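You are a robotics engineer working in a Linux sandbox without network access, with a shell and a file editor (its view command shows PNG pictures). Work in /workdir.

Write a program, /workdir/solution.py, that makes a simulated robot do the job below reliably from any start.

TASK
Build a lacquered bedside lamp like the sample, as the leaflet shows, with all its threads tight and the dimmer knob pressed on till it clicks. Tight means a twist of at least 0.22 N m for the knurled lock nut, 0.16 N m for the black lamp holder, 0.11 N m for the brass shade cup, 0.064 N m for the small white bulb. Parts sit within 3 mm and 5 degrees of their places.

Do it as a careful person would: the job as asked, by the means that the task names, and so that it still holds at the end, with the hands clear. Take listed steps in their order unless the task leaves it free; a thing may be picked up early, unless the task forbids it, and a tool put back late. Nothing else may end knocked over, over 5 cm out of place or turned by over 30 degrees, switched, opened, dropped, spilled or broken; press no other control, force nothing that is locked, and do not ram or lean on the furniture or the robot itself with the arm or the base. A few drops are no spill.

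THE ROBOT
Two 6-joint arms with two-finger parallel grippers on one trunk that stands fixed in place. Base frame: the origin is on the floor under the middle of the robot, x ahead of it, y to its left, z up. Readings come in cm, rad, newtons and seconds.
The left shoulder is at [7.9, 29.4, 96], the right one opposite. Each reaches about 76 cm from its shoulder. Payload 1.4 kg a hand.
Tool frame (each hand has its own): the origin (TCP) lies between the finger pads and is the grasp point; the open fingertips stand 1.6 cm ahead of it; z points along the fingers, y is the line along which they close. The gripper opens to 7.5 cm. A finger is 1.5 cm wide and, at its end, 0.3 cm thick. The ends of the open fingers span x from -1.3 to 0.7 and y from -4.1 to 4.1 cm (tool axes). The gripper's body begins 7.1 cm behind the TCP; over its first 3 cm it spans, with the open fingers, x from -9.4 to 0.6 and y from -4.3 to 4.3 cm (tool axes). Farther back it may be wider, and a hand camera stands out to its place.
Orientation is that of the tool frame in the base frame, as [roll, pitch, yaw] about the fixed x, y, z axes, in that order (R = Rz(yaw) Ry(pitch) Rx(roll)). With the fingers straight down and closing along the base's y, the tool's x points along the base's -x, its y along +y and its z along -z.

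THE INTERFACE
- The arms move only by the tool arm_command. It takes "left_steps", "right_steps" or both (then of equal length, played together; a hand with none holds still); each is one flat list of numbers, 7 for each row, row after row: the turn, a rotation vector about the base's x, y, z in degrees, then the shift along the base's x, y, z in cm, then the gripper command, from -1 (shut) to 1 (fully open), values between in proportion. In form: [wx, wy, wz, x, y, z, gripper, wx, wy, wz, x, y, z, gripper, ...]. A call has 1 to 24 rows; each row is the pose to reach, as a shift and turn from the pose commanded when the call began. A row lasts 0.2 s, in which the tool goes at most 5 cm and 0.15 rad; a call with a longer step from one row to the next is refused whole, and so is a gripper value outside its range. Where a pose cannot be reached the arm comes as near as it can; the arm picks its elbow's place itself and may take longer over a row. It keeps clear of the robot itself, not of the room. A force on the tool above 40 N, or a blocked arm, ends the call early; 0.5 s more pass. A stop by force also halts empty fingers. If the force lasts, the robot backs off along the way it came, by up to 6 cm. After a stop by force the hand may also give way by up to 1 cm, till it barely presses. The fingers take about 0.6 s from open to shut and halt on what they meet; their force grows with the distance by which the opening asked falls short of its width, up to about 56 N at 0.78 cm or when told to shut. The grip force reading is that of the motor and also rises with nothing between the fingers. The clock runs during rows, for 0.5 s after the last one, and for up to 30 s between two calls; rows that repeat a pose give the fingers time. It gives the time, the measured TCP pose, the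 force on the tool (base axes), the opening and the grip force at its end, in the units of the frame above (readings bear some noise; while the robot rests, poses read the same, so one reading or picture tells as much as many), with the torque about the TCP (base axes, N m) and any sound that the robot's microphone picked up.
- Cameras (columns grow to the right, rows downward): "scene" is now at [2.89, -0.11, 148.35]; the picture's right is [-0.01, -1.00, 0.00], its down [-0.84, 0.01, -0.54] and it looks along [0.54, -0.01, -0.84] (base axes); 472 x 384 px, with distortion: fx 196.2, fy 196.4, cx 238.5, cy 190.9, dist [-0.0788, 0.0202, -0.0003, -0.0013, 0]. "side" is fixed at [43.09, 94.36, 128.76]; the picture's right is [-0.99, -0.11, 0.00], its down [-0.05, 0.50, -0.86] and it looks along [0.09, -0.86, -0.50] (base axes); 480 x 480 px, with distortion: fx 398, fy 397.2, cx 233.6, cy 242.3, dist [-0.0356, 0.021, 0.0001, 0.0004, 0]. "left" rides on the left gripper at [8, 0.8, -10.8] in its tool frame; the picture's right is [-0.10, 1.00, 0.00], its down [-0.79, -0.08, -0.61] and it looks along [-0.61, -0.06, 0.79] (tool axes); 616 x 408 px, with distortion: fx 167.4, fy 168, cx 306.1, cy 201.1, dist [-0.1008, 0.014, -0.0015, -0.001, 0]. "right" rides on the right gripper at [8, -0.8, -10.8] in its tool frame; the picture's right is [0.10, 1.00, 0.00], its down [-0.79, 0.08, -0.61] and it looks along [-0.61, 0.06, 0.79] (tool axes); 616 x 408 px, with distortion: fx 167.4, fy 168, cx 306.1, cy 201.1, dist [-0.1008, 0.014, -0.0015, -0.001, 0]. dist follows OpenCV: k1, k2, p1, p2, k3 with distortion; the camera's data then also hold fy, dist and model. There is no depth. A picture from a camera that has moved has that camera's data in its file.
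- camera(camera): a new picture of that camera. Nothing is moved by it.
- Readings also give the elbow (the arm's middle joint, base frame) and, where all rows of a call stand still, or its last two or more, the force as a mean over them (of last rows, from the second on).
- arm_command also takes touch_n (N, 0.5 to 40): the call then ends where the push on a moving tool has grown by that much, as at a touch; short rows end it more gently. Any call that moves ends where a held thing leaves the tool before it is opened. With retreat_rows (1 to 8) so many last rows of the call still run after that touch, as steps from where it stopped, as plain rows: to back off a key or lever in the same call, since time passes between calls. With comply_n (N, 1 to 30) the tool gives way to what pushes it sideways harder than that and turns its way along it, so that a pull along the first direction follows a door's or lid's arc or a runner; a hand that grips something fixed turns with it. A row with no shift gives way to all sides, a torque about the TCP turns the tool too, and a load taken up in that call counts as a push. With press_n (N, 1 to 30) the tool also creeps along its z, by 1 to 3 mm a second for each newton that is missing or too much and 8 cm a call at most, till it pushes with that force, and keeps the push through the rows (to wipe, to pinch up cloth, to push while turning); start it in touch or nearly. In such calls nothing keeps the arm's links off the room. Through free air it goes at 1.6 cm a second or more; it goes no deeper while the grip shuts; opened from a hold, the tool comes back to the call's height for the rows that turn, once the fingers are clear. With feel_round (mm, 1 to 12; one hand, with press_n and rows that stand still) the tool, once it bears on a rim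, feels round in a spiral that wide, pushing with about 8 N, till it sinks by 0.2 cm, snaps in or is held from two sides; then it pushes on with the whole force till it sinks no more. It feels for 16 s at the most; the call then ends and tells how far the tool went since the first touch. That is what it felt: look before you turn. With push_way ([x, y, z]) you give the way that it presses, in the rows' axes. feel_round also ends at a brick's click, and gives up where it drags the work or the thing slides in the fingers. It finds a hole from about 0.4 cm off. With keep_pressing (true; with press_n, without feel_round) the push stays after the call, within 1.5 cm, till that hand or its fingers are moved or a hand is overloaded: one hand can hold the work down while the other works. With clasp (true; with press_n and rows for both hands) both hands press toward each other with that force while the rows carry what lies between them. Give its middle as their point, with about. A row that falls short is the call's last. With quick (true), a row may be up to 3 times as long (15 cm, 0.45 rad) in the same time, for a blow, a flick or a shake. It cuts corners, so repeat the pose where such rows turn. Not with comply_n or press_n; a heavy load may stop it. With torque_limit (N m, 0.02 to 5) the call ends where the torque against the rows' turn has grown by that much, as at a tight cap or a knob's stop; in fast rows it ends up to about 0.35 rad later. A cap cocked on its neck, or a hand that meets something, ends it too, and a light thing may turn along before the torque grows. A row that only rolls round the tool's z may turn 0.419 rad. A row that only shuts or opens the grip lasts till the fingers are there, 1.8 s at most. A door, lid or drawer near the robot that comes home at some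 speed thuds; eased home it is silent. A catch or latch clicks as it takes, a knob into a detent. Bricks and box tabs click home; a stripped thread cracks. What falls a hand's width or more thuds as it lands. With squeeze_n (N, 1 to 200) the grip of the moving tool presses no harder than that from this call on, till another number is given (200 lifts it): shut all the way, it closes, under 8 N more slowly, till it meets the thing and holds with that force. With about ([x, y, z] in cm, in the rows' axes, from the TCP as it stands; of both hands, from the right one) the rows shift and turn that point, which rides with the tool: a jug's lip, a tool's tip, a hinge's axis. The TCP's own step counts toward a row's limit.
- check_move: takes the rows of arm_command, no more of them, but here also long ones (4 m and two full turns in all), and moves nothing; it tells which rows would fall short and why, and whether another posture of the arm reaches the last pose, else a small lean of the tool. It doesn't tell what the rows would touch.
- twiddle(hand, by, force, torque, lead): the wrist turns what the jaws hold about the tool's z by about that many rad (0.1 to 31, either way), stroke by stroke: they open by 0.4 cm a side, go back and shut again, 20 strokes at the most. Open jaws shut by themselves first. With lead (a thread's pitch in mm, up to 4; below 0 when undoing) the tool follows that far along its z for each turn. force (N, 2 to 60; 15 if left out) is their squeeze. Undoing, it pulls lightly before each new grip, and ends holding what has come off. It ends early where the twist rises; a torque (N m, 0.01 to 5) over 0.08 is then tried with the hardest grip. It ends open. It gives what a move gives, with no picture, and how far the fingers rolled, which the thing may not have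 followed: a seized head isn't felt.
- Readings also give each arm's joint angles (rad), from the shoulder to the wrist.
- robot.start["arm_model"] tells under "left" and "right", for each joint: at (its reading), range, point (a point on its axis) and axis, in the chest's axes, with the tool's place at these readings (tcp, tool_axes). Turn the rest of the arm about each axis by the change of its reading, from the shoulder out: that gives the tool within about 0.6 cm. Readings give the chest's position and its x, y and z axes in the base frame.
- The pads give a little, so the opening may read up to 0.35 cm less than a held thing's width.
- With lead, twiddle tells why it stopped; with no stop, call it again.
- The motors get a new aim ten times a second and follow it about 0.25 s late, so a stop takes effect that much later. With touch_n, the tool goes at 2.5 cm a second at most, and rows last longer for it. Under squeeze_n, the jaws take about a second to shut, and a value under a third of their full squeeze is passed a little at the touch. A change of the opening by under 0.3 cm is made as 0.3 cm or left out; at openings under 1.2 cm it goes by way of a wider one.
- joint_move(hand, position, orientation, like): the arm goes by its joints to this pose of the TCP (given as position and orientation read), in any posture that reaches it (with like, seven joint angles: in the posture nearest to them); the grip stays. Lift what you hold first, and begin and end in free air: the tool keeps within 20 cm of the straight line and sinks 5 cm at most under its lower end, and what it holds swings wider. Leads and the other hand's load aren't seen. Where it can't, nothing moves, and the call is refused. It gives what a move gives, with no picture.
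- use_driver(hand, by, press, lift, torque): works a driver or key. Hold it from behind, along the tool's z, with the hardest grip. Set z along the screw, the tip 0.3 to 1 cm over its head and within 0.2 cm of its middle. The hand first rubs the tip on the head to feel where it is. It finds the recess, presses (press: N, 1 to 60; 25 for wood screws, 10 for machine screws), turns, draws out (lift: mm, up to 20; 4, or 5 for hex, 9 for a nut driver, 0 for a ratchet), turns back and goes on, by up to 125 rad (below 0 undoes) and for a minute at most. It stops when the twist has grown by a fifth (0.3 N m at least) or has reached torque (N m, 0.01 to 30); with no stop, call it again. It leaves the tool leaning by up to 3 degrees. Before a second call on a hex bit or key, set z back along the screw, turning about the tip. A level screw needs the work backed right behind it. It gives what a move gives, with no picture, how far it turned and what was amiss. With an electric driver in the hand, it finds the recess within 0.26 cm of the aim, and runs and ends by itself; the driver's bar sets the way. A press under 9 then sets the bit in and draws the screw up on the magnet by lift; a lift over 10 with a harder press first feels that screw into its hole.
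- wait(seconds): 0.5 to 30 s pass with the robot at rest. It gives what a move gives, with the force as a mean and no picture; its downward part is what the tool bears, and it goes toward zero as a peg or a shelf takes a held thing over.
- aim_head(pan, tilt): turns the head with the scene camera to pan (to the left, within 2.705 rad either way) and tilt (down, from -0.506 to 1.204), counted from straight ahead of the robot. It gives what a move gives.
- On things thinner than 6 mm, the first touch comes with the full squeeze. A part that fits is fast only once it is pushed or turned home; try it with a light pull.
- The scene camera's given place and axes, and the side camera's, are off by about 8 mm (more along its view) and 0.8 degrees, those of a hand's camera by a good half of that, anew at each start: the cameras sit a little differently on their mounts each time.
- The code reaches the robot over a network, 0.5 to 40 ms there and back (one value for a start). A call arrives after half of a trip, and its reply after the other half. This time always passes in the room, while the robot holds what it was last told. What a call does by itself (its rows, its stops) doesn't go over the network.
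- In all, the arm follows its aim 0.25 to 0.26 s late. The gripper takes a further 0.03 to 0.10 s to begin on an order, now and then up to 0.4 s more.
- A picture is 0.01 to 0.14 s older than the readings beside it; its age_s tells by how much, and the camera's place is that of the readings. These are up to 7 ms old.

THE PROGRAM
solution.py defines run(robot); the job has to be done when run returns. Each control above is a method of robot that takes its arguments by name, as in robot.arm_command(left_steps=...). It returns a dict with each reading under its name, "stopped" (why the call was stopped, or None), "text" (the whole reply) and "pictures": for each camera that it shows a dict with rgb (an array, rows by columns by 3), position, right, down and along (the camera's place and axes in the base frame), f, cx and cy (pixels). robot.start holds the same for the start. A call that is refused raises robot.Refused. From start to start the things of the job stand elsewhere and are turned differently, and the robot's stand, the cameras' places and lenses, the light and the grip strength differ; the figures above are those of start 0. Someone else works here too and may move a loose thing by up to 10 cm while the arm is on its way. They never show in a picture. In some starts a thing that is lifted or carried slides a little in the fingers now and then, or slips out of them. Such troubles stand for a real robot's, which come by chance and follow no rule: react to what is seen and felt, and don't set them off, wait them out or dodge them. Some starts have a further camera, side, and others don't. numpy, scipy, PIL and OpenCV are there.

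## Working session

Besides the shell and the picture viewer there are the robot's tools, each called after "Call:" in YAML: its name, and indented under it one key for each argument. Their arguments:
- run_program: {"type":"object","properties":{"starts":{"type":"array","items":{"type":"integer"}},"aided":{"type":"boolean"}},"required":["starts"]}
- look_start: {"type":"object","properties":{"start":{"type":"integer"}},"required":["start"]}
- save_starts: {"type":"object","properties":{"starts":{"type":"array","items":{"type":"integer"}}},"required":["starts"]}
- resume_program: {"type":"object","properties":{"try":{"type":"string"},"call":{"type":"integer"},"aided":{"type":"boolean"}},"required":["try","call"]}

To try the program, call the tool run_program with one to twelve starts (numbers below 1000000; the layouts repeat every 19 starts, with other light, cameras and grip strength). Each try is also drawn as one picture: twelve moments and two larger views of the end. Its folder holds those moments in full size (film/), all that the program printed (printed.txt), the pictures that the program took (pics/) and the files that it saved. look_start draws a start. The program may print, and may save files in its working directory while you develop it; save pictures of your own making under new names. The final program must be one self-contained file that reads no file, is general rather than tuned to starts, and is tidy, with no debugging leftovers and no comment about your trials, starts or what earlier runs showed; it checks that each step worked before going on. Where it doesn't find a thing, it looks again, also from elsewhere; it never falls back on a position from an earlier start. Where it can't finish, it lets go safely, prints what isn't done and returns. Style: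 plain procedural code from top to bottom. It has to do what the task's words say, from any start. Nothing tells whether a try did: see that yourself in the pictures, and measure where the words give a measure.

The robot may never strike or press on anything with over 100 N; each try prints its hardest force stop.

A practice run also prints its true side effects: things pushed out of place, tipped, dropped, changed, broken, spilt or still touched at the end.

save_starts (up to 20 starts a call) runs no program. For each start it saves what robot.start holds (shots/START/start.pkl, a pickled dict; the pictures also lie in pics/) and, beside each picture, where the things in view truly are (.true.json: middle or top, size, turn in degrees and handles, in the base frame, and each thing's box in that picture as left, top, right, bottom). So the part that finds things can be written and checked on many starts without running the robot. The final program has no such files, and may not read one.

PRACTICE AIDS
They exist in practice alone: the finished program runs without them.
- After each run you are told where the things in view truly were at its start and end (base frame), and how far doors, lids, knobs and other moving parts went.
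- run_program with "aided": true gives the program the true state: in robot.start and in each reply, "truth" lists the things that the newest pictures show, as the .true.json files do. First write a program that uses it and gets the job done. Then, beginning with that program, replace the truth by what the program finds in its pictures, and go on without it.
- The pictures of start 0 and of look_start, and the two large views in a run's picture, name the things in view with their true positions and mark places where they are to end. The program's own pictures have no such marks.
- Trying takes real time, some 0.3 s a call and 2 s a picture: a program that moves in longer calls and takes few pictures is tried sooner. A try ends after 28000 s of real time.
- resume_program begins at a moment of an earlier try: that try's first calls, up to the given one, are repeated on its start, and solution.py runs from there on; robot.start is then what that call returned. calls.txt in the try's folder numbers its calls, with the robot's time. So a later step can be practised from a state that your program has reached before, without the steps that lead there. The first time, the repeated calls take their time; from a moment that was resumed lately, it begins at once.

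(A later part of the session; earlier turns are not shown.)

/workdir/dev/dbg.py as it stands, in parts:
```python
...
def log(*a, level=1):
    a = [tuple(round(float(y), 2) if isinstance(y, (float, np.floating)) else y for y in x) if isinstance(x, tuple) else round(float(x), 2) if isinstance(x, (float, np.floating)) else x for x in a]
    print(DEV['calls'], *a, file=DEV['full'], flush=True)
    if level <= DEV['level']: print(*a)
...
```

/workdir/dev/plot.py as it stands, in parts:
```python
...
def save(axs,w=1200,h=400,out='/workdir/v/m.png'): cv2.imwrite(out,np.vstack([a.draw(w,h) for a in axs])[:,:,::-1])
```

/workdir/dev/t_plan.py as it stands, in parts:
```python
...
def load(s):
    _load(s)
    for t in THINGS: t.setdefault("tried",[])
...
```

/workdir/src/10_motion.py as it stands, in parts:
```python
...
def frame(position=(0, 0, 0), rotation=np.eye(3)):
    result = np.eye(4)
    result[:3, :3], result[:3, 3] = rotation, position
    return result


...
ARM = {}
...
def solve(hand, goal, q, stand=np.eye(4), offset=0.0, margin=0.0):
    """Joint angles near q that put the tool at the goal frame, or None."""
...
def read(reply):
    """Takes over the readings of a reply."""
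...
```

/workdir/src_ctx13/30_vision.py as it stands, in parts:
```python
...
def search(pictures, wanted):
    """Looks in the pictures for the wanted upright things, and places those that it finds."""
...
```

```bash
cd /workdir; awk '/checkpoint neck/{f=1} f' runs/034_start13/full.txt | grep -v "settle\|follow" | cut -c1-250 | head -120
```

```text
312 == checkpoint neck 9 call 312 t 487.6 real 671
313 BEFORE {'nut': [([44.9, -40.9, 74.4], -75.0)], 'neck': [([55.1, 0.0, 91.0], -41.0)], 'cone': [([55.0, 0.0, 77.4], 23.0)], 'heard': ''}
313   pick nut 10 right 44 -36.0 4.7 2.07 [ 45.63 -40.19  74.  ] [-0. -0.  1.]
313     via [ 52.95 -29.92  97.03]
316   hover (0.78, 36) 0.55 0.0 [0.06 0.02] 1.0
318   low (0.66, 36) [0.05 0.04]
324   gripped 2.89 36.1 [0.83 0.   1.55] [-0.7   0.   -0.71]
326   lifted (0.8, 24) 2.89 [ 0.02  0.01  0.02  0.    0.   -0.  ]
326     via [ 60.04 -16.35  97.64]
329     watch 12 15 2.96
332   over (0.64, 15) (0.74, 31) (0.46, 18) (0.85, 14) [ 0.03  0.01  0.05  0.   -0.   -0.  ] [55.02  0.81] 0.29 [0.01 0.01]
332    absent [np.float64(0.10526315789473684), np.float64(0.4)]
345   sunk [ 0.02 -0.06 -0.03] 23.14 [([54.9, 0.2, 94.0], 8.0, 1)]
347   sunk [ 0.05 -0.11 -0.03] 24.09 [([54.9, 0.2, 94.0], 8.0, 1)]
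348   sunk [ 0.05 -0.11 -0.03] 24.09 [([54.9, 0.2, 94.0], 8.0, 1)]
350   sunk [-0.   -0.09 -0.03] 21.6 [([54.9, 0.2, 94.0], 8.0, 1)]
351   sunk [-0.   -0.09 -0.03] 21.6 [([54.9, 0.2, 94.0], 8.0, 1)]
352   pulled 0.12
356   rest [-0.18 -0.26 -0.91] [-0.01 -0.01] 25.22 [([55.2, 0.2, 94.0], 8.0, 1)]
358   rest [-0.23 -0.21 -0.9 ] [-0.01 -0.01] 26.03 [([55.2, 0.2, 94.0], 8.0, 1)]
360   rest [-0.29 -0.15 -0.93] [-0.01 -0.01] 26.13 [([55.2, 0.2, 94.0], 8.0, 1)]
365   pulled 0.08
367   after pull [([55.3, -0.1, 94.0], -28.0, 1)]
371     lamp (0.91, 30) [54.99  0.89] [-0.05 -0.02 -0.37]
373   width 0.0
373 TROUBLE nut 10 575.5 the fingers did not shut on the nut
404   fallen nut 10 0.56 (array([ 72.08, -36.45,  75.46]), array([ 0.62, -0.79,  0.01]))
404 TROUBLE nut 10 634.6 no hand can take the nut
435 TROUBLE nut 10 700.5 no hand can take the nut
468 TROUBLE nut 10 765.8 no hand can take the nut
499   pick nut 10 right 59 -36.27 4.82 24.25 [ 72.12 -36.49  75.43] [ 0.62 -0.79  0.01]
499     via [ 69.23 -33.5   80.59]
502   hover (0.58, 25) 0.35 0.31 [-0.04 -0.05] 1.0
504   low (0.46, 26) [-0.03 -0.04]
505     down [-0.09 -0.05 -0.46] [  0.42  14.13 -17.66  15.28   3.58  -0.86] 0.83
506     down [-0.16 -0.   -0.45] [  1.14  10.18 -10.94  14.44   4.03   2.68] 0.82
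507     down [-0.44 -0.05 -0.42] [ 0.66 -2.98 11.6  11.39  1.68  1.09] 0.8
508     down [-0.43 -0.03 -0.41] [ 1.   -2.46 10.06 12.56  1.94  1.37] 0.8
538   width 0.0
538 TROUBLE nut 10 892.7 the fingers did not shut on the nut
541     via [ 51.9  -37.45  91.79]
570   fallen nut 10 0.58 (array([ 72.16, -36.49,  75.36]), array([ 0.64, -0.76,  0.11]))
570   pick nut 10 right 59 -44.2 3.9 20.27 [ 72.14 -36.47  75.39] [ 0.64 -0.76  0.09]
570     via [ 53.16 -38.31  90.13]
573   hover (0.54, 22) 0.27 0.39 [-0.22 -0.11] 1.0
575   low (0.13, 25) [-0.23 -0.11]
576     down [-0.44 -0.13 -0.21] [ 0.51 -6.36 11.38 16.11  4.63 -0.36] 0.49
577     down [-0.41 -0.14 -0.17] [ 0.19 -5.89  9.54 15.97  4.64 -0.47] 0.49
578     down [-0.18 -0.14  0.19] [-1.19 -4.08 -3.88 18.23 -0.12  1.29] 0.5
579     down [ 0.41 -0.06  1.14] [ -0.91   1.06 -41.08  27.38  -2.67   4.73] 0.54
596   width 0.0
596 TROUBLE nut 10 1000.0 the fingers did not shut on the nut
599     via [ 64.45 -35.26  84.99]
630   fallen nut 10 0.55 (array([ 73.79, -37.52,  74.  ]), array([0., 0., 1.]))
630   pick nut 10 right 48 -0.0 3.9 28.64 [ 73.81 -37.58  74.  ] [-0.  0.  1.]
630     via [ 66.25 -29.16  91.62]
633   hover (0.66, 26) 0.41 0.28 [-0.14 -0.02] 1.0
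635   MOVED nut 10 0.28 0.37 [-0.56 -0.2   0.  ] [-0. -0.  1.]
635   low (0.61, 24) [0.   0.02]
665   width 0.0
665 TROUBLE nut 10 1118.7 the fingers did not shut on the nut
668     via [ 65.19 -33.24  87.16]
697   fallen nut 10 0.6 (array([ 73.79, -37.5 ,  74.  ]), array([0., 0., 1.]))
697   pick nut 10 right 50 0.0 3.9 28.75 [ 73.82 -37.57  74.  ] [-0.  0.  1.]
697     via [ 64.61 -32.98  90.09]
700   hover (0.84, 25) 0.5 0.33 [-0.02 -0.16] 1.0
702   low (0.21, 25) [-0.02 -0.16]
732   width 0.0
732 TROUBLE nut 10 1236.8 the fingers did not shut on the nut
732 end 1236.8 real 1418
```

View /workdir/runs/034_start13/film.png

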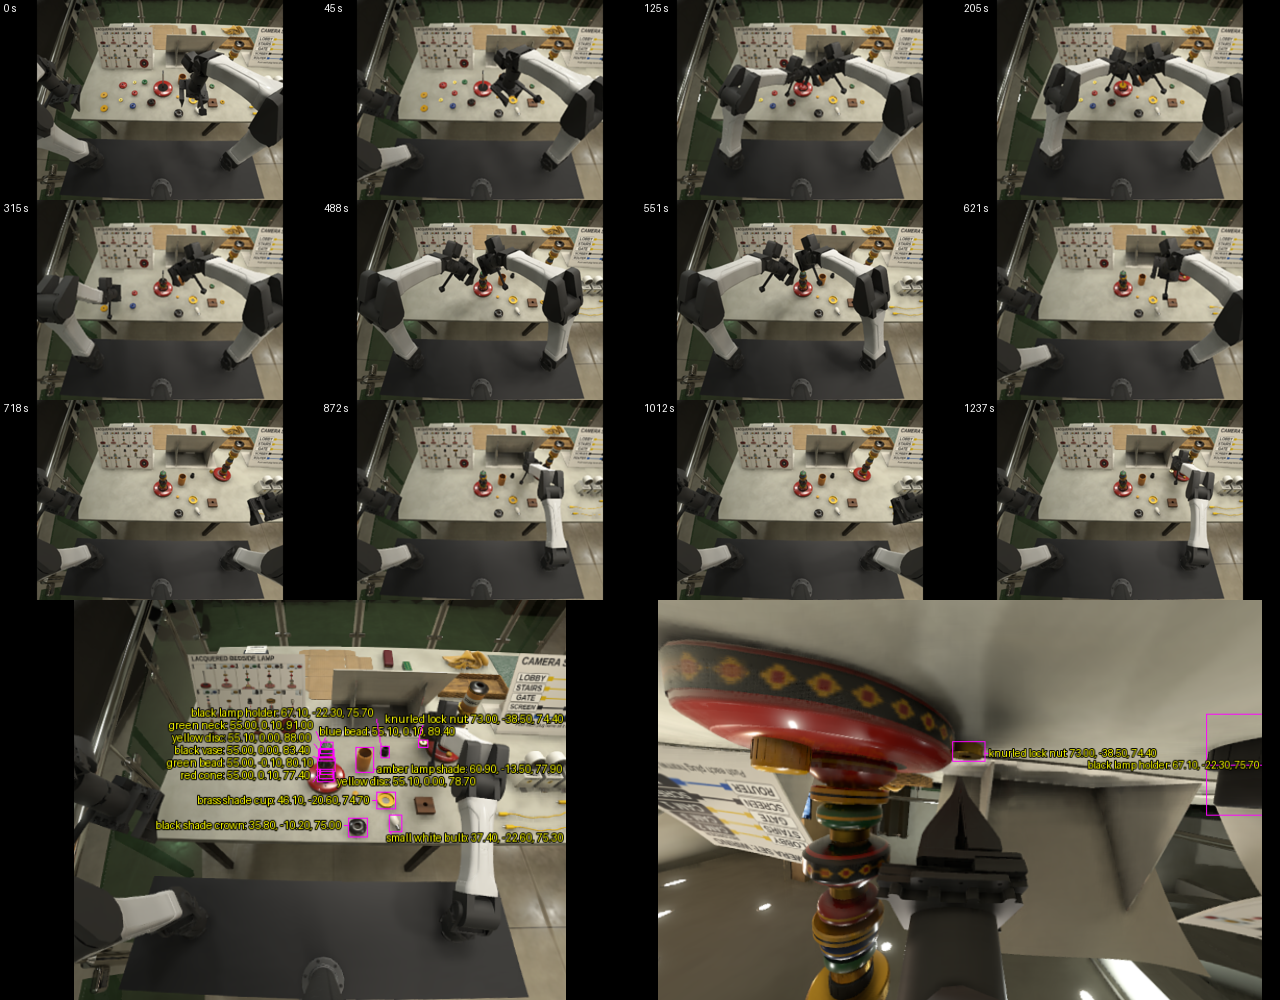

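```bash
cd /workdir; python3 - <<'EOF'
import pickle,numpy as np
np.set_printoptions(precision=2,suppress=True,linewidth=220)
L=pickle.load(open('runs/034_start13/log.pkl','rb'))
J=[0,1,3,4,5,6]
for c,name,kw,r,cmd in L:
    if 330<=c<=374:
        t=[ (x['centre'],x['yaw'],x['tilt']) for x in (r.get('truth') or []) if isinstance(x,dict) and 'nut' in x['name']] if r.get('truth') else ''
        if name=='camera': print(c,'cam',kw,t); continue
        print(c,name,list(kw)[:2],r['t'],r['right_position'],r['right_force'],r['right_wrist_torque'],r['right_width'],np.array(r['right_joint angles'])[J],r.get('heard'),t)
EOF
ls runs/034_start13/film runs/034_start13/pics | head -80; ls runs/034_start13/*.jpg | tr '\n' ' ' | tail -c 900
```

```text
330 arm_command ['right_steps'] 517.3 [54.78, -0.64, 94.95] [0.1, 0.4, 0.7] [0.01, 0.02, 0.01] 2.89 [ 0.56  0.69  1.14  0.58  1.61 -0.04] None [([54.9, -0.2, 94.1], 8.0, 1)]
331 cam {'camera': 'left'} [([54.9, -0.2, 94.1], 8.0, 1)]
332 cam {'camera': 'right'} [([54.9, -0.2, 94.1], 8.0, 1)]
333 arm_command ['right_steps'] 519.2 [54.75, -0.56, 94.92] [-1.9, -0.6, -0.4] [0.02, -0.1, -0.05] 2.89 [ 0.55  0.7   1.14  0.58  1.59 -0.04] None [([54.8, -0.1, 94.1], 8.0, 1)]
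334 arm_command ['right_steps'] 520.8 [54.72, -0.48, 94.92] [-3.1, -1.6, -1.2] [-0.01, -0.1, -0.05] 2.89 [ 0.55  0.7   1.14  0.58  1.59 -0.04] None [([54.8, 0.0, 94.1], 8.0, 1)]
335 arm_command ['right_steps'] 522.5 [54.86, -0.49, 95.06] [-0.8, 0.0, -1.3] [0.02, -0.07, -0.01] 2.89 [ 0.55  0.69  1.14  0.57  1.59 -0.04] None [([54.9, 0.0, 94.2], 8.0, 1)]
336 arm_command ['right_steps'] 524.0 [54.84, -0.46, 95.05] [-2.8, -2.6, -1.4] [0.08, -0.05, 0.04] 2.89 [ 0.55  0.7   1.14  0.57  1.59 -0.04] None [([54.8, 0.1, 94.2], 8.0, 1)]
337 arm_command ['right_steps'] 525.6 [54.87, -0.41, 95.08] [-1.4, -0.5, -1.0] [0.09, -0.03, 0.01] 2.89 [ 0.55  0.69  1.14  0.57  1.59 -0.04] None [([54.8, 0.2, 94.2], 9.0, 1)]
338 arm_command ['right_steps'] 527.1 [54.87, -0.39, 95.09] [-0.2, 0.9, 0.1] [0.02, 0.0, -0.01] 2.89 [ 0.55  0.69  1.14  0.57  1.58 -0.04] None [([54.8, 0.2, 94.2], 9.0, 1)]
339 arm_command ['right_steps'] 528.7 [54.84, -0.36, 95.09] [0.9, 0.1, -0.4] [0.02, 0.01, 0.0] 2.89 [ 0.55  0.69  1.14  0.57  1.58 -0.04] None [([54.8, 0.2, 94.2], 9.0, 1)]
340 arm_command ['right_steps'] 530.2 [54.8, -0.33, 95.11] [1.1, 0.8, 1.0] [-0.02, 0.02, 0.05] 2.89 [ 0.55  0.69  1.14  0.57  1.58 -0.04] None [([54.8, 0.2, 94.3], 9.0, 1)]
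341 arm_command ['right_steps'] 531.8 [54.9, -0.49, 95.1] [-0.5, 0.1, -0.6] [0.07, -0.04, 0.03] 2.89 [ 0.55  0.69  1.14  0.57  1.59 -0.04] None [([54.9, 0.1, 94.3], 8.0, 1)]
342 arm_command ['right_steps'] 533.4 [54.92, -0.45, 95.13] [0.9, 0.0, 0.2] [0.04, 0.0, -0.02] 2.89 [ 0.55  0.69  1.14  0.56  1.59 -0.04] None [([54.9, 0.1, 94.3], 8.0, 1)]
343 arm_command ['right_steps'] 534.9 [54.88, -0.37, 95.15] [-2.8, -2.0, -1.7] [0.09, -0.06, 0.04] 2.89 [ 0.55  0.69  1.14  0.57  1.59 -0.04] None [([54.9, 0.2, 94.3], 8.0, 1)]
344 arm_command ['right_steps'] 536.5 [54.85, -0.3, 94.79] [-7.1, -3.6, -0.4] [0.03, -0.01, -0.02] 2.89 [ 0.55  0.7   1.13  0.57  1.59 -0.04] None [([54.9, 0.2, 94.0], 8.0, 1)]
345 cam {'camera': 'scene'} [([54.9, 0.2, 94.0], 8.0, 1)]
346 arm_command ['right_steps'] 539.9 [54.84, -0.28, 94.79] [-0.6, -0.5, 1.4] [-0.04, 0.1, 0.02] 2.89 [ 0.56  0.7   1.14  0.57  1.59 -0.04] None [([54.9, 0.2, 94.0], 8.0, 1)]
347 cam {'camera': 'scene'} [([54.9, 0.2, 94.0], 8.0, 1)]
348 cam {'camera': 'scene'} [([54.9, 0.2, 94.0], 8.0, 1)]
349 arm_command ['right_steps'] 543.4 [54.9, -0.32, 94.79] [-6.9, -4.1, -1.1] [-0.02, -0.06, 0.0] 2.89 [ 0.55  0.7   1.13  0.57  1.59 -0.04] None [([54.9, 0.2, 94.0], 8.0, 1)]
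350 cam {'camera': 'scene'} [([54.9, 0.2, 94.0], 8.0, 1)]
351 cam {'camera': 'scene'} [([54.9, 0.2, 94.0], 8.0, 1)]
352 arm_command ['right_steps'] 545.0 [54.86, -0.37, 94.93] [0.5, -0.5, -3.6] [0.04, -0.1, 0.0] 2.89 [ 0.55  0.7   1.14  0.57  1.59 -0.04] None [([54.9, 0.2, 94.0], 8.0, 1)]
353 arm_command ['right_steps'] 545.8 [54.85, -0.42, 94.86] [-0.7, -0.9, -0.4] [0.0, -0.03, 0.0] 2.89 [ 0.55  0.7   1.13  0.57  1.59 -0.04] None [([54.9, 0.1, 94.0], 8.0, 1)]
354 arm_command ['right_steps'] 547.3 [55.08, -0.22, 94.86] [6.7, 2.7, 3.4] [0.0, 0.13, 0.01] 2.89 [ 0.56  0.69  1.17  0.52  1.6  -0.04] None [([55.2, 0.2, 94.0], 8.0, 1)]
355 arm_command ['right_steps'] 548.9 [55.1, -0.2, 94.77] [-2.0, -1.4, 2.4] [-0.02, 0.12, 0.0] 2.89 [ 0.56  0.69  1.16  0.52  1.59 -0.04] None [([55.2, 0.2, 94.0], 8.0, 1)]
356 cam {'camera': 'scene'} [([55.2, 0.2, 94.0], 8.0, 1)]
357 arm_command ['right_steps'] 550.5 [55.13, -0.22, 94.76] [-6.0, -4.1, -0.7] [-0.02, -0.02, 0.06] 2.89 [ 0.56  0.69  1.16  0.52  1.59 -0.04] None [([55.2, 0.2, 94.0], 8.0, 1)]
358 cam {'camera': 'scene'} [([55.2, 0.2, 94.0], 8.0, 1)]
359 arm_command ['right_steps'] 552.1 [55.18, -0.27, 94.79] [0.4, 0.4, 3.9] [-0.05, 0.11, 0.01] 2.89 [ 0.55  0.69  1.17  0.52  1.59 -0.04] None [([55.2, 0.2, 94.0], 8.0, 1)]
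360 cam {'camera': 'scene'} [([55.2, 0.2, 94.0], 8.0, 1)]
361 arm_command ['left_steps'] 555.8 [55.19, -0.22, 94.78] [-6.0, -4.0, 1.1] [-0.03, -0.01, 0.02] 2.89 [ 0.56  0.69  1.16  0.52  1.59 -0.04] None [([55.2, 0.2, 94.0], 8.0, 1)]
362 arm_command ['left_steps'] 556.5 [55.19, -0.22, 94.78] [-5.1, -3.7, 0.9] [0.0, 0.03, -0.01] 2.89 [ 0.56  0.69  1.16  0.52  1.59 -0.04] None [([55.2, 0.2, 94.0], 8.0, 1)]
363 cam {'camera': 'left'} [([55.2, 0.2, 94.0], 8.0, 1)]
364 arm_command ['right_steps'] 560.7 [55.08, -0.21, 95.05] [-8.1, -8.5, -3.1] [0.04, -0.03, 0.06] 2.89 [0.66 0.82 0.91 0.77 2.09 0.52] None [([55.4, 0.0, 94.0], -28.0, 2)]
365 arm_command ['right_steps'] 562.2 [55.03, -0.31, 95.15] [-1.3, -0.2, -4.2] [0.04, -0.02, 0.0] 2.89 [0.66 0.82 0.91 0.78 2.09 0.52] None [([55.3, -0.1, 94.0], -28.0, 1)]
366 arm_command ['right_steps'] 563.0 [55.0, -0.35, 95.1] [3.5, 3.7, 0.4] [-0.02, -0.01, 0.01] 2.89 [0.65 0.82 0.92 0.78 2.09 0.52] None [([55.3, -0.1, 94.0], -28.0, 1)]
367 cam {'camera': 'scene'} [([55.3, -0.1, 94.0], -28.0, 1)]
368 arm_command ['right_steps'] 564.2 [54.99, -0.35, 95.08] [2.8, 3.4, 1.9] [0.03, 0.02, 0.04] 4.88 [0.65 0.82 0.92 0.78 2.09 0.52] None [([74.0, -35.3, 75.9], 36.0, 85)]
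369 arm_command ['right_steps'] 567.6 [54.58, -0.22, 92.86] [6.2, 5.1, 0.2] [0.0, 0.07, 0.02] 4.88 [ 0.73  0.64  1.57 -0.07  2.33  0.33] None [([71.8, -37.9, 75.4], 42.0, 90)]
370 arm_command ['right_steps'] 571.0 [55.42, -0.46, 93.92] [-8.2, -2.1, -0.2] [0.01, -0.13, -0.1] 4.88 [ 0.38  0.61  1.57 -0.07  0.87 -0.41] None [([71.8, -37.9, 75.4], 42.0, 90)]
371 cam {'camera': 'left'} [([71.8, -37.9, 75.4], 42.0, 90)]
372 arm_command ['right_steps'] 571.9 [55.31, -0.42, 93.91] [-1.9, -0.6, 0.1] [-0.02, -0.01, -0.03] 4.88 [ 0.38  0.61  1.57 -0.06  0.87 -0.41] None [([71.8, -37.9, 75.4], 42.0, 90)]
373 arm_command ['right_steps', 'squeeze_n'] 575.5 [55.3, -0.39, 93.91] [-0.5, -1.1, -0.1] [-0.02, -0.03, 0.03] 0.0 [ 0.38  0.61  1.57 -0.06  0.87 -0.41] None [([71.8, -37.9, 75.4], 42.0, 90)]
374 arm_command ['left_steps'] 579.7 [55.3, -0.39, 93.92] [-0.4, 0.8, 0.0] [-0.02, 0.0, 0.04] 0.0 [ 0.38  0.61  1.57 -0.06  0.87 -0.41] None [([71.8, -37.9, 75.4], 42.0, 90)]
runs/034_start13/film:
00_0s.png
01_45s.png
02_125s.png
03_205s.png
04_315s.png
05_488s.png
06_551s.png
07_621s.png
08_718s.png
09_872s.png
10_1012s.png
11_1237s.png

runs/034_start13/pics:
000_left.json
000_left.png
000_right.json
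000_right.png
000_scene.json
000_scene.png
000_side.json
000_side.png
004_scene.json
004_scene.png
006_left.json
006_left.png
009_left.json
009_left.png
011_left.json
011_left.png
014_left.json
014_left.png
016_left.json
016_left.png
019_left.json
019_left.png
023_right.json
023_right.png
025_right.json
025_right.png
028_right.json
028_right.png
030_right.json
030_right.png
033_right.json
033_right.png
035_right.json
035_right.png
041_left.json
041_left.png
044_left.json
044_left.png
053_left.json
053_left.png
060_left.json
060_left.png
061_right.json
061_right.png
073_left.json
073_left.png
074_right.json
074_right.png
077_left.json
077_left.png
079_left.json
079_left.png
086_left.json
086_left.png
092_left.json
092_left.png
093_right.json
093_right.png
107_left.json
107_left.png
108_right.json
108_right.png
110_left.json
110_left.png
113_left.json
jpg runs/034_start13/o0278r.jpg runs/034_start13/o0286l.jpg runs/034_start13/o0286r.jpg runs/034_start13/o0288r.jpg runs/034_start13/o0290r.jpg runs/034_start13/o0297r.jpg runs/034_start13/o0305l.jpg runs/034_start13/o0305r.jpg runs/034_start13/o0312l.jpg runs/034_start13/o0312r.jpg runs/034_start13/o0316r.jpg runs/034_start13/o0318r.jpg runs/034_start13/o0326r.jpg runs/034_start13/o0332l.jpg runs/034_start13/o0332r.jpg runs/034_start13/o0363l.jpg runs/034_start13/o0371l.jpg runs/034_start13/o0404s.jpg runs/034_start13/o0435s.jpg runs/034_start13/o0468s.jpg runs/034_start13/o0499s.jpg runs/034_start13/o0502r.jpg runs/034_start13/o0504r.jpg runs/034_start13/o0570s.jpg runs/034_start13/o0573r.jpg runs/034_start13/o0575r.jpg runs/034_start13/o0630s.jpg runs/034_start13/o0633r.jpg runs/034_start13/o0635r.jpg runs/034_start13/o0697s.jpg runs/034_start13/o0700r.jpg runs/034_start13/o0702r.jpg 
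```

```bash
cd /workdir; for d in runs/03[1-4]_start*; do python3 - $d <<'EOF'
import sys,re
d=sys.argv[1]
try: L=open(d+'/full.txt').read().split('\n')
except: sys.exit()
cur=None;out=[]
for l in L:
    m=re.search(r' pick (\w+( bead)?) ',l)
    if m: cur=m.group(1)
    m=re.search(r'pulled ([-\d.]+)',l)
    if m: out.append(f'{cur}:{m.group(1)}')
print(d[5:],' '.join(out))
EOF
done
```

```text
031_start100 vase:0.21 vase:0.49 nut:0.24 holder:0.3 cup:0.23 bulb:1.18 bulb:1.61 bulb:0.2
031_start102 nut:0.13 holder:0.11 cup:0.19 bulb:1.72 bulb:1.58 bulb:0.23
031_start104 nut:0.14 holder:0.17 cup:0.21 bulb:1.31 bulb:0.15
031_start105 nut:0.17 holder:0.18 cup:1.31 cup:0.15 bulb:1.23 bulb:1.17 bulb:0.22
031_start108 nut:0.11 holder:0.9 holder:1.33 holder:0.1 cup:0.12 bulb:1.53 bulb:1.5 bulb:1.28 bulb:1.27 bulb:0.12
031_start109 nut:0.23 holder:0.26 cup:0.26 bulb:1.61 bulb:0.26
031_start110 nut:0.06 holder:0.08 cup:0.04 bulb:0.8 bulb:0.16 bulb:0.05
031_start111 nut:0.27 holder:0.23 cup:0.21 bulb:1.1 bulb:1.4 bulb:1.36 bulb:1.01 bulb:1.32 bulb:1.51 bulb:1.68 bulb:1.51 bulb:1.64 bulb:0.25
031_start112 nut:0.03 holder:0.06 cup:0.08 cup:0.15 bulb:1.96 bulb:0.11
031_start113 nut:0.13 holder:0.24 cup:0.25 bulb:0.97 bulb:0.26
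031_start95 nut:0.13 holder:0.12 cup:0.08 bulb:1.62 bulb:0.12
031_start98 vase:1.2 nut:0.26 holder:0.23 cup:0.24 bulb:1.43 bulb:0.23
032_start102 nut:0.21
032_start104 nut:0.14
032_start105 nut:0.15
032_start108 
032_start110 nut:0.07
032_start98 nut:0.22
033_start0 cone:0.66 nut:0.08
033_start12 disc:1.19 disc:1.38 disc:1.25 nut:0.24
033_start13 nut:0.07
033_start15 nut:0.07
033_start18 nut:0.07
033_start2 blue bead:0.89 nut:0.2
033_start3 nut:1.24 nut:0.32
033_start6 disc:0.89 nut:0.21
033_start7 nut:0.09
033_start8 nut:0.22
034_start0 nut:0.04
034_start12 nut:0.23
034_start13 nut:0.12 nut:0.08
034_start2 nut:0.17
034_start3 nut:0.3
034_start6 vase:1.45 nut:0.17
034_start7 nut:0.2
034_start8 nut:0.14
```

```bash
cd /workdir; cat > dev/t_pull.py <<'EOF'
import pickle,numpy as np,sys,re
np.set_printoptions(precision=1,suppress=True,linewidth=220)
src=open('/workdir/src/10_motion.py').read()
J=[0,1,3,4,5,6]
d=sys.argv[1]; a,b=int(sys.argv[2]),int(sys.argv[3]); hand=sys.argv[4]
exec(src)
import glob
ck=sorted(glob.glob(d+'/ck*.pkl'))[0]
A=pickle.load(open(ck,'rb'))[0]; ARM.update(A)
L=pickle.load(open(d+'/log.pkl','rb'))
def motor(r):
    R=Rotation.from_euler('xyz',r[hand+'_orientation']).as_matrix()
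    return solve(hand,frame(r[hand+'_position'],R),np.array(r[hand+'_joint angles'])[J])
last=None
for k,(c,name,kw,r,cmd) in enumerate(L[:-1]):
    if a<=c<=b and name!='camera' and hand+'_steps' in kw:
        m=motor(r); nxt=L[k+1][4][hand]
        print(c,len(kw[hand+'_steps'])//7,'move',(m-last)*1000 if last is not None else '','lag',(nxt-m)*1000,r[hand+'_force'])
        last=m
EOF
python3 dev/t_pull.py runs/034_start13 313 368 right; grep -n "sunk\|pulled\|pick vase" runs/031_start100/full.txt | sed -n '/pick vase/,+22p' | cut -c1-200
```

```text
314 13 move  lag [ -7.3 -22.1  15.3 -26.1  17.7  16.7] [6.2, 2.0, 1.6]
315 13 move [-212.5  213.9  446.2 -408.1  204.5  357.1] lag [ -6.   19.3   8.8 -19.   20.9  10.5] [1.3, 1.8, 2.4]
317 6 move [ -6.8 100.1  -8.3 -99.    2.9 -11.8] lag [-10.1  12.9 -12.1 -22.1  12.  -11.8] [-4.7, 0.9, 2.2]
319 3 move [  0.2  -0.9   2.6 -37.2  17.2  -1.9] lag [-0.2  0.9 -2.6 -7.8 16.2  1.9] [-0.3, 0.8, 0.4]
320 5 move [ 1.5  0.2 -0.6 10.9 -0.3 -0.4] lag [-1.5 -0.2  0.6 16.1  0.3  0.4] [-0.9, -1.2, 0.0]
321 3 move [-1.4 25.6  0.4  0.8  0.2 -0.1] lag [ 1.4 16.6 -0.4 -0.8 20.4  0.1] [-1.5, 0.1, 3.2]
322 3 move [-0.5 -0.6 -0.4 -9.5  5.4  0.2] lag [  0.5   0.6   0.4 -19.7  17.5  -0.2] [0.9, 0.4, 0.6]
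323 1 move [ 0.6 -0.  -0.   0.4  0.3  0.6] lag [-0.6  0.   0.  -0.4 -0.3 -0.6] [0.4, 1.2, 0.6]
324 2 move [ 0.3  0.6 -0.5  0.1  0.2  0.3] lag [-0.9 -0.5  0.5 -0.4 -0.5 -0.9] [-0.8, -0.1, -0.4]
325 7 move [   8.3 -130.4    0.3  149.1   -1.3    9.7] lag [ 14.6 -31.1 -15.   19.7  23.1  17.4] [-0.5, -1.3, -5.3]
327 13 move [ 336.8   45.7 -726.4  378.  -334.2 -374.8] lag [  7.9  27.7 -31.7  27.9 -15.9 -20.2] [-6.9, -2.1, -2.0]
328 13 move [ 302.   189.4 -412.8  336.2 -203.7 -267.1] lag [  6.8  21.2 -25.4  14.3  -9.1  -9.4] [-8.1, -6.1, -3.0]
329 5 move [  0.7   4.7  48.5 -45.1   8.5   5.5] lag [  6.1  16.6  11.3 -28.3  10.3   8.6] [0.6, 0.1, 1.9]
330 1 move [-1.   0.1 -0.3 -2.8 -1.7 -0.6] lag [ 1.  -0.1  0.3  2.8  1.7  0.6] [0.1, 0.4, 0.7]
333 5 move [ -2.4   1.1  -1.1   0.5 -13.2  -0.3] lag [ 2.4 12.1  1.1  6.9 -8.7  0.3] [-1.9, -0.6, -0.4]
334 5 move [ 1.   0.8 -1.3  0.6 -1.6 -0.7] lag [ -1.    9.4   1.3   5.3 -15.5   0.7] [-3.1, -1.6, -1.2]
335 5 move [-1.1 -1.5  0.6 -6.1  1.3  0.9] lag [ 1.1  9.  -0.6 11.2 -1.3 -0.9] [-0.8, 0.0, -1.3]
336 5 move [-1.   0.   0.2 -0.  -5.6 -0.7] lag [ 1.   6.7 -0.2  9.8 17.7  0.7] [-2.8, -2.6, -1.4]
337 5 move [-0.2  0.6 -1.3 -1.2 -1.8  1.4] lag [ 0.2  4.6  1.3 10.  15.3 -1.4] [-1.4, -0.5, -1.0]
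338 5 move [-0.3 -0.5  0.8 -1.3 -2.3 -0.2] lag [ 0.3  4.  -0.8  1.3  2.3  0.2] [-0.2, 0.9, 0.1]
339 5 move [ 0.5  0.5 -1.3  1.8 -1.  -1.1] lag [-0.5  2.9  1.3 -1.8  1.   1.1] [0.9, 0.1, -0.4]
340 5 move [ 0.9 -2.9  5.  -4.1  0.5  0.7] lag [-0.9  5.5 -5.   4.1 -0.5 -0.7] [1.1, 0.8, 1.0]
341 5 move [-0.5 -0.1  0.9 -1.1  9.7 -0.3] lag [ 0.5  2.1 -0.9  1.1 11.1  0.3] [-0.5, 0.1, -0.6]
342 5 move [-0.2 -0.1  0.  -1.8 -2.2 -0.1] lag [ 0.2  2.7 -0.  12.2  2.2  0.1] [0.9, 0.0, 0.2]
343 5 move [ 0.5  1.4 -3.7  3.4 -4.  -1.1] lag [-0.5  1.9  3.7 -3.4 15.4  1.1] [-2.8, -2.0, -1.7]
344 5 move [ 1.1  7.9 -2.6  1.8 -0.3  1.3] lag [-1.1 23.1  2.6 -1.8  0.3 -1.3] [-7.1, -3.6, -0.4]
346 14 move [ 1.  -1.   2.2 -2.3  1.9 -0. ] lag [-2.1 24.1  0.5  0.5 -1.6 -1.3] [-0.6, -0.5, 1.4]
349 14 move [-1.   2.5 -4.7  3.2  0.7  0.7] lag [-1.1 21.6  5.1 -2.7 -2.3 -2. ] [-6.9, -4.1, -1.1]
352 5 move [-1.1 -5.   3.8 -0.7 -2.8 -0.8] lag [  1.1 -42.8  -3.8   0.7   2.8   0.8] [0.5, -0.5, -3.6]
353 1 move [-0.7  0.4  1.1  0.5 -0.4 -0.6] lag [ 0.7 -0.4 -1.1 -0.5  0.4  0.6] [-0.7, -0.9, -0.4]
354 5 move [  4.  -10.3  30.8 -46.2   9.6  -5. ] lag [  4.9 -14.9  29.4 -18.8  18.6 -12.4] [6.7, 2.7, 3.4]
355 5 move [-0.2  1.6  0.8 -2.3 -0.8  1.3] lag [ 0.2 25.2 -0.8  2.3  0.8 -1.3] [-2.0, -1.4, 2.4]
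357 5 move [-1.2  0.8 -1.   0.3 -2.1 -0.1] lag [ 1.2 26.   1.  -0.3  2.1  0.1] [-6.0, -4.1, -0.7]
359 5 move [-1.4  0.7 -2.3  1.6 -1.  -1. ] lag [ 1.4 26.1  2.3 -1.6  1.   1. ] [0.4, 0.4, 3.9]
364 17 move [ 103.6  133.  -251.4  246.2  498.   557. ] lag [  7.5  19.9 -19.5  16.2  18.7  15.8] [-8.1, -8.5, -3.1]
365 5 move [-1.2 -2.5 -0.7  5.8 -0.5  3.8] lag [  1.2 -45.3   0.7  -5.8   0.5  -3.8] [-1.3, -0.2, -4.2]
366 1 move [-0.2 -1.4  4.  -1.5 -0.1 -1. ] lag [ 0.2  1.4 -4.   1.5  0.1  1. ] [3.5, 3.7, 0.4]
368 2 move [ 0.1 -0.5  1.7 -1.1  0.1  0.1] lag [ 0.1  2.  -5.7  2.6 -0.   0.9] [2.8, 3.4, 1.9]
162:183   pick vase 4 left 42 36.0 7.1 0.9 [35.53 35.78 74.  ] [ 0. -0.  1.]
201:218   sunk [ 0.01 -0.01 -0.  ] 21.53 
202:219   sunk [-0.07 -0.13  0.  ] 19.83 
203:219   sunk [-0.07 -0.13  0.  ] 19.83 
204:220   sunk [-0.07 -0.11  0.02] 18.93 
205:220   sunk [-0.07 -0.11  0.02] 18.93 
206:221   pulled 0.21
220:233   sunk [ 0.06 -0.06 -0.07] 21.04 
221:234   sunk [ 0.04 -0.08  0.02] 21.73 
222:234   sunk [ 0.04 -0.08  0.02] 21.73 
223:235   sunk [ 0.02 -0.1   0.01] 21.4 
224:235   sunk [ 0.02 -0.1   0.01] 21.4 
225:236   pulled 0.49
242:251   sunk [-0.05  0.24  0.05] 21.12 
243:252   sunk [-0.06 -0.    0.43] 16.07 
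289:297   sunk [-0.04  0.07  0.13] 26.54 
290:298   sunk [-0.04 -0.09  0.5 ] 22.16 
327:334   sunk [ 0.01 -0.03  1.04] 20.63 
353:360   sunk [ 0.08 -0.02  0.05] 33.8 
354:361   sunk [-0.11 -0.05  0.41] 25.66 
385:390   sunk [ 0.03 -0.02  0.59] 30.88 
408:416   sunk [0.09 0.01 0.64] 21.86 
436:442   sunk [0.04 0.08 0.97] 21.18 
```

```bash
cd /workdir; python3 - <<'EOF'
from PIL import Image
d='runs/034_start13/'
ims=[Image.open(d+f) for f in ('o0332l.jpg','o0332r.jpg','o0363l.jpg')]
print([i.size for i in ims])
W=Image.new('RGB',(1500,600))
for k,i in enumerate(ims):
    W.paste(i.crop((416,130,816,610)).resize((500,600),Image.LANCZOS),(500*k,0))
W.save('v/m.png')
EOF
```

```text
[(1232, 816), (1232, 816), (1232, 816)]
```

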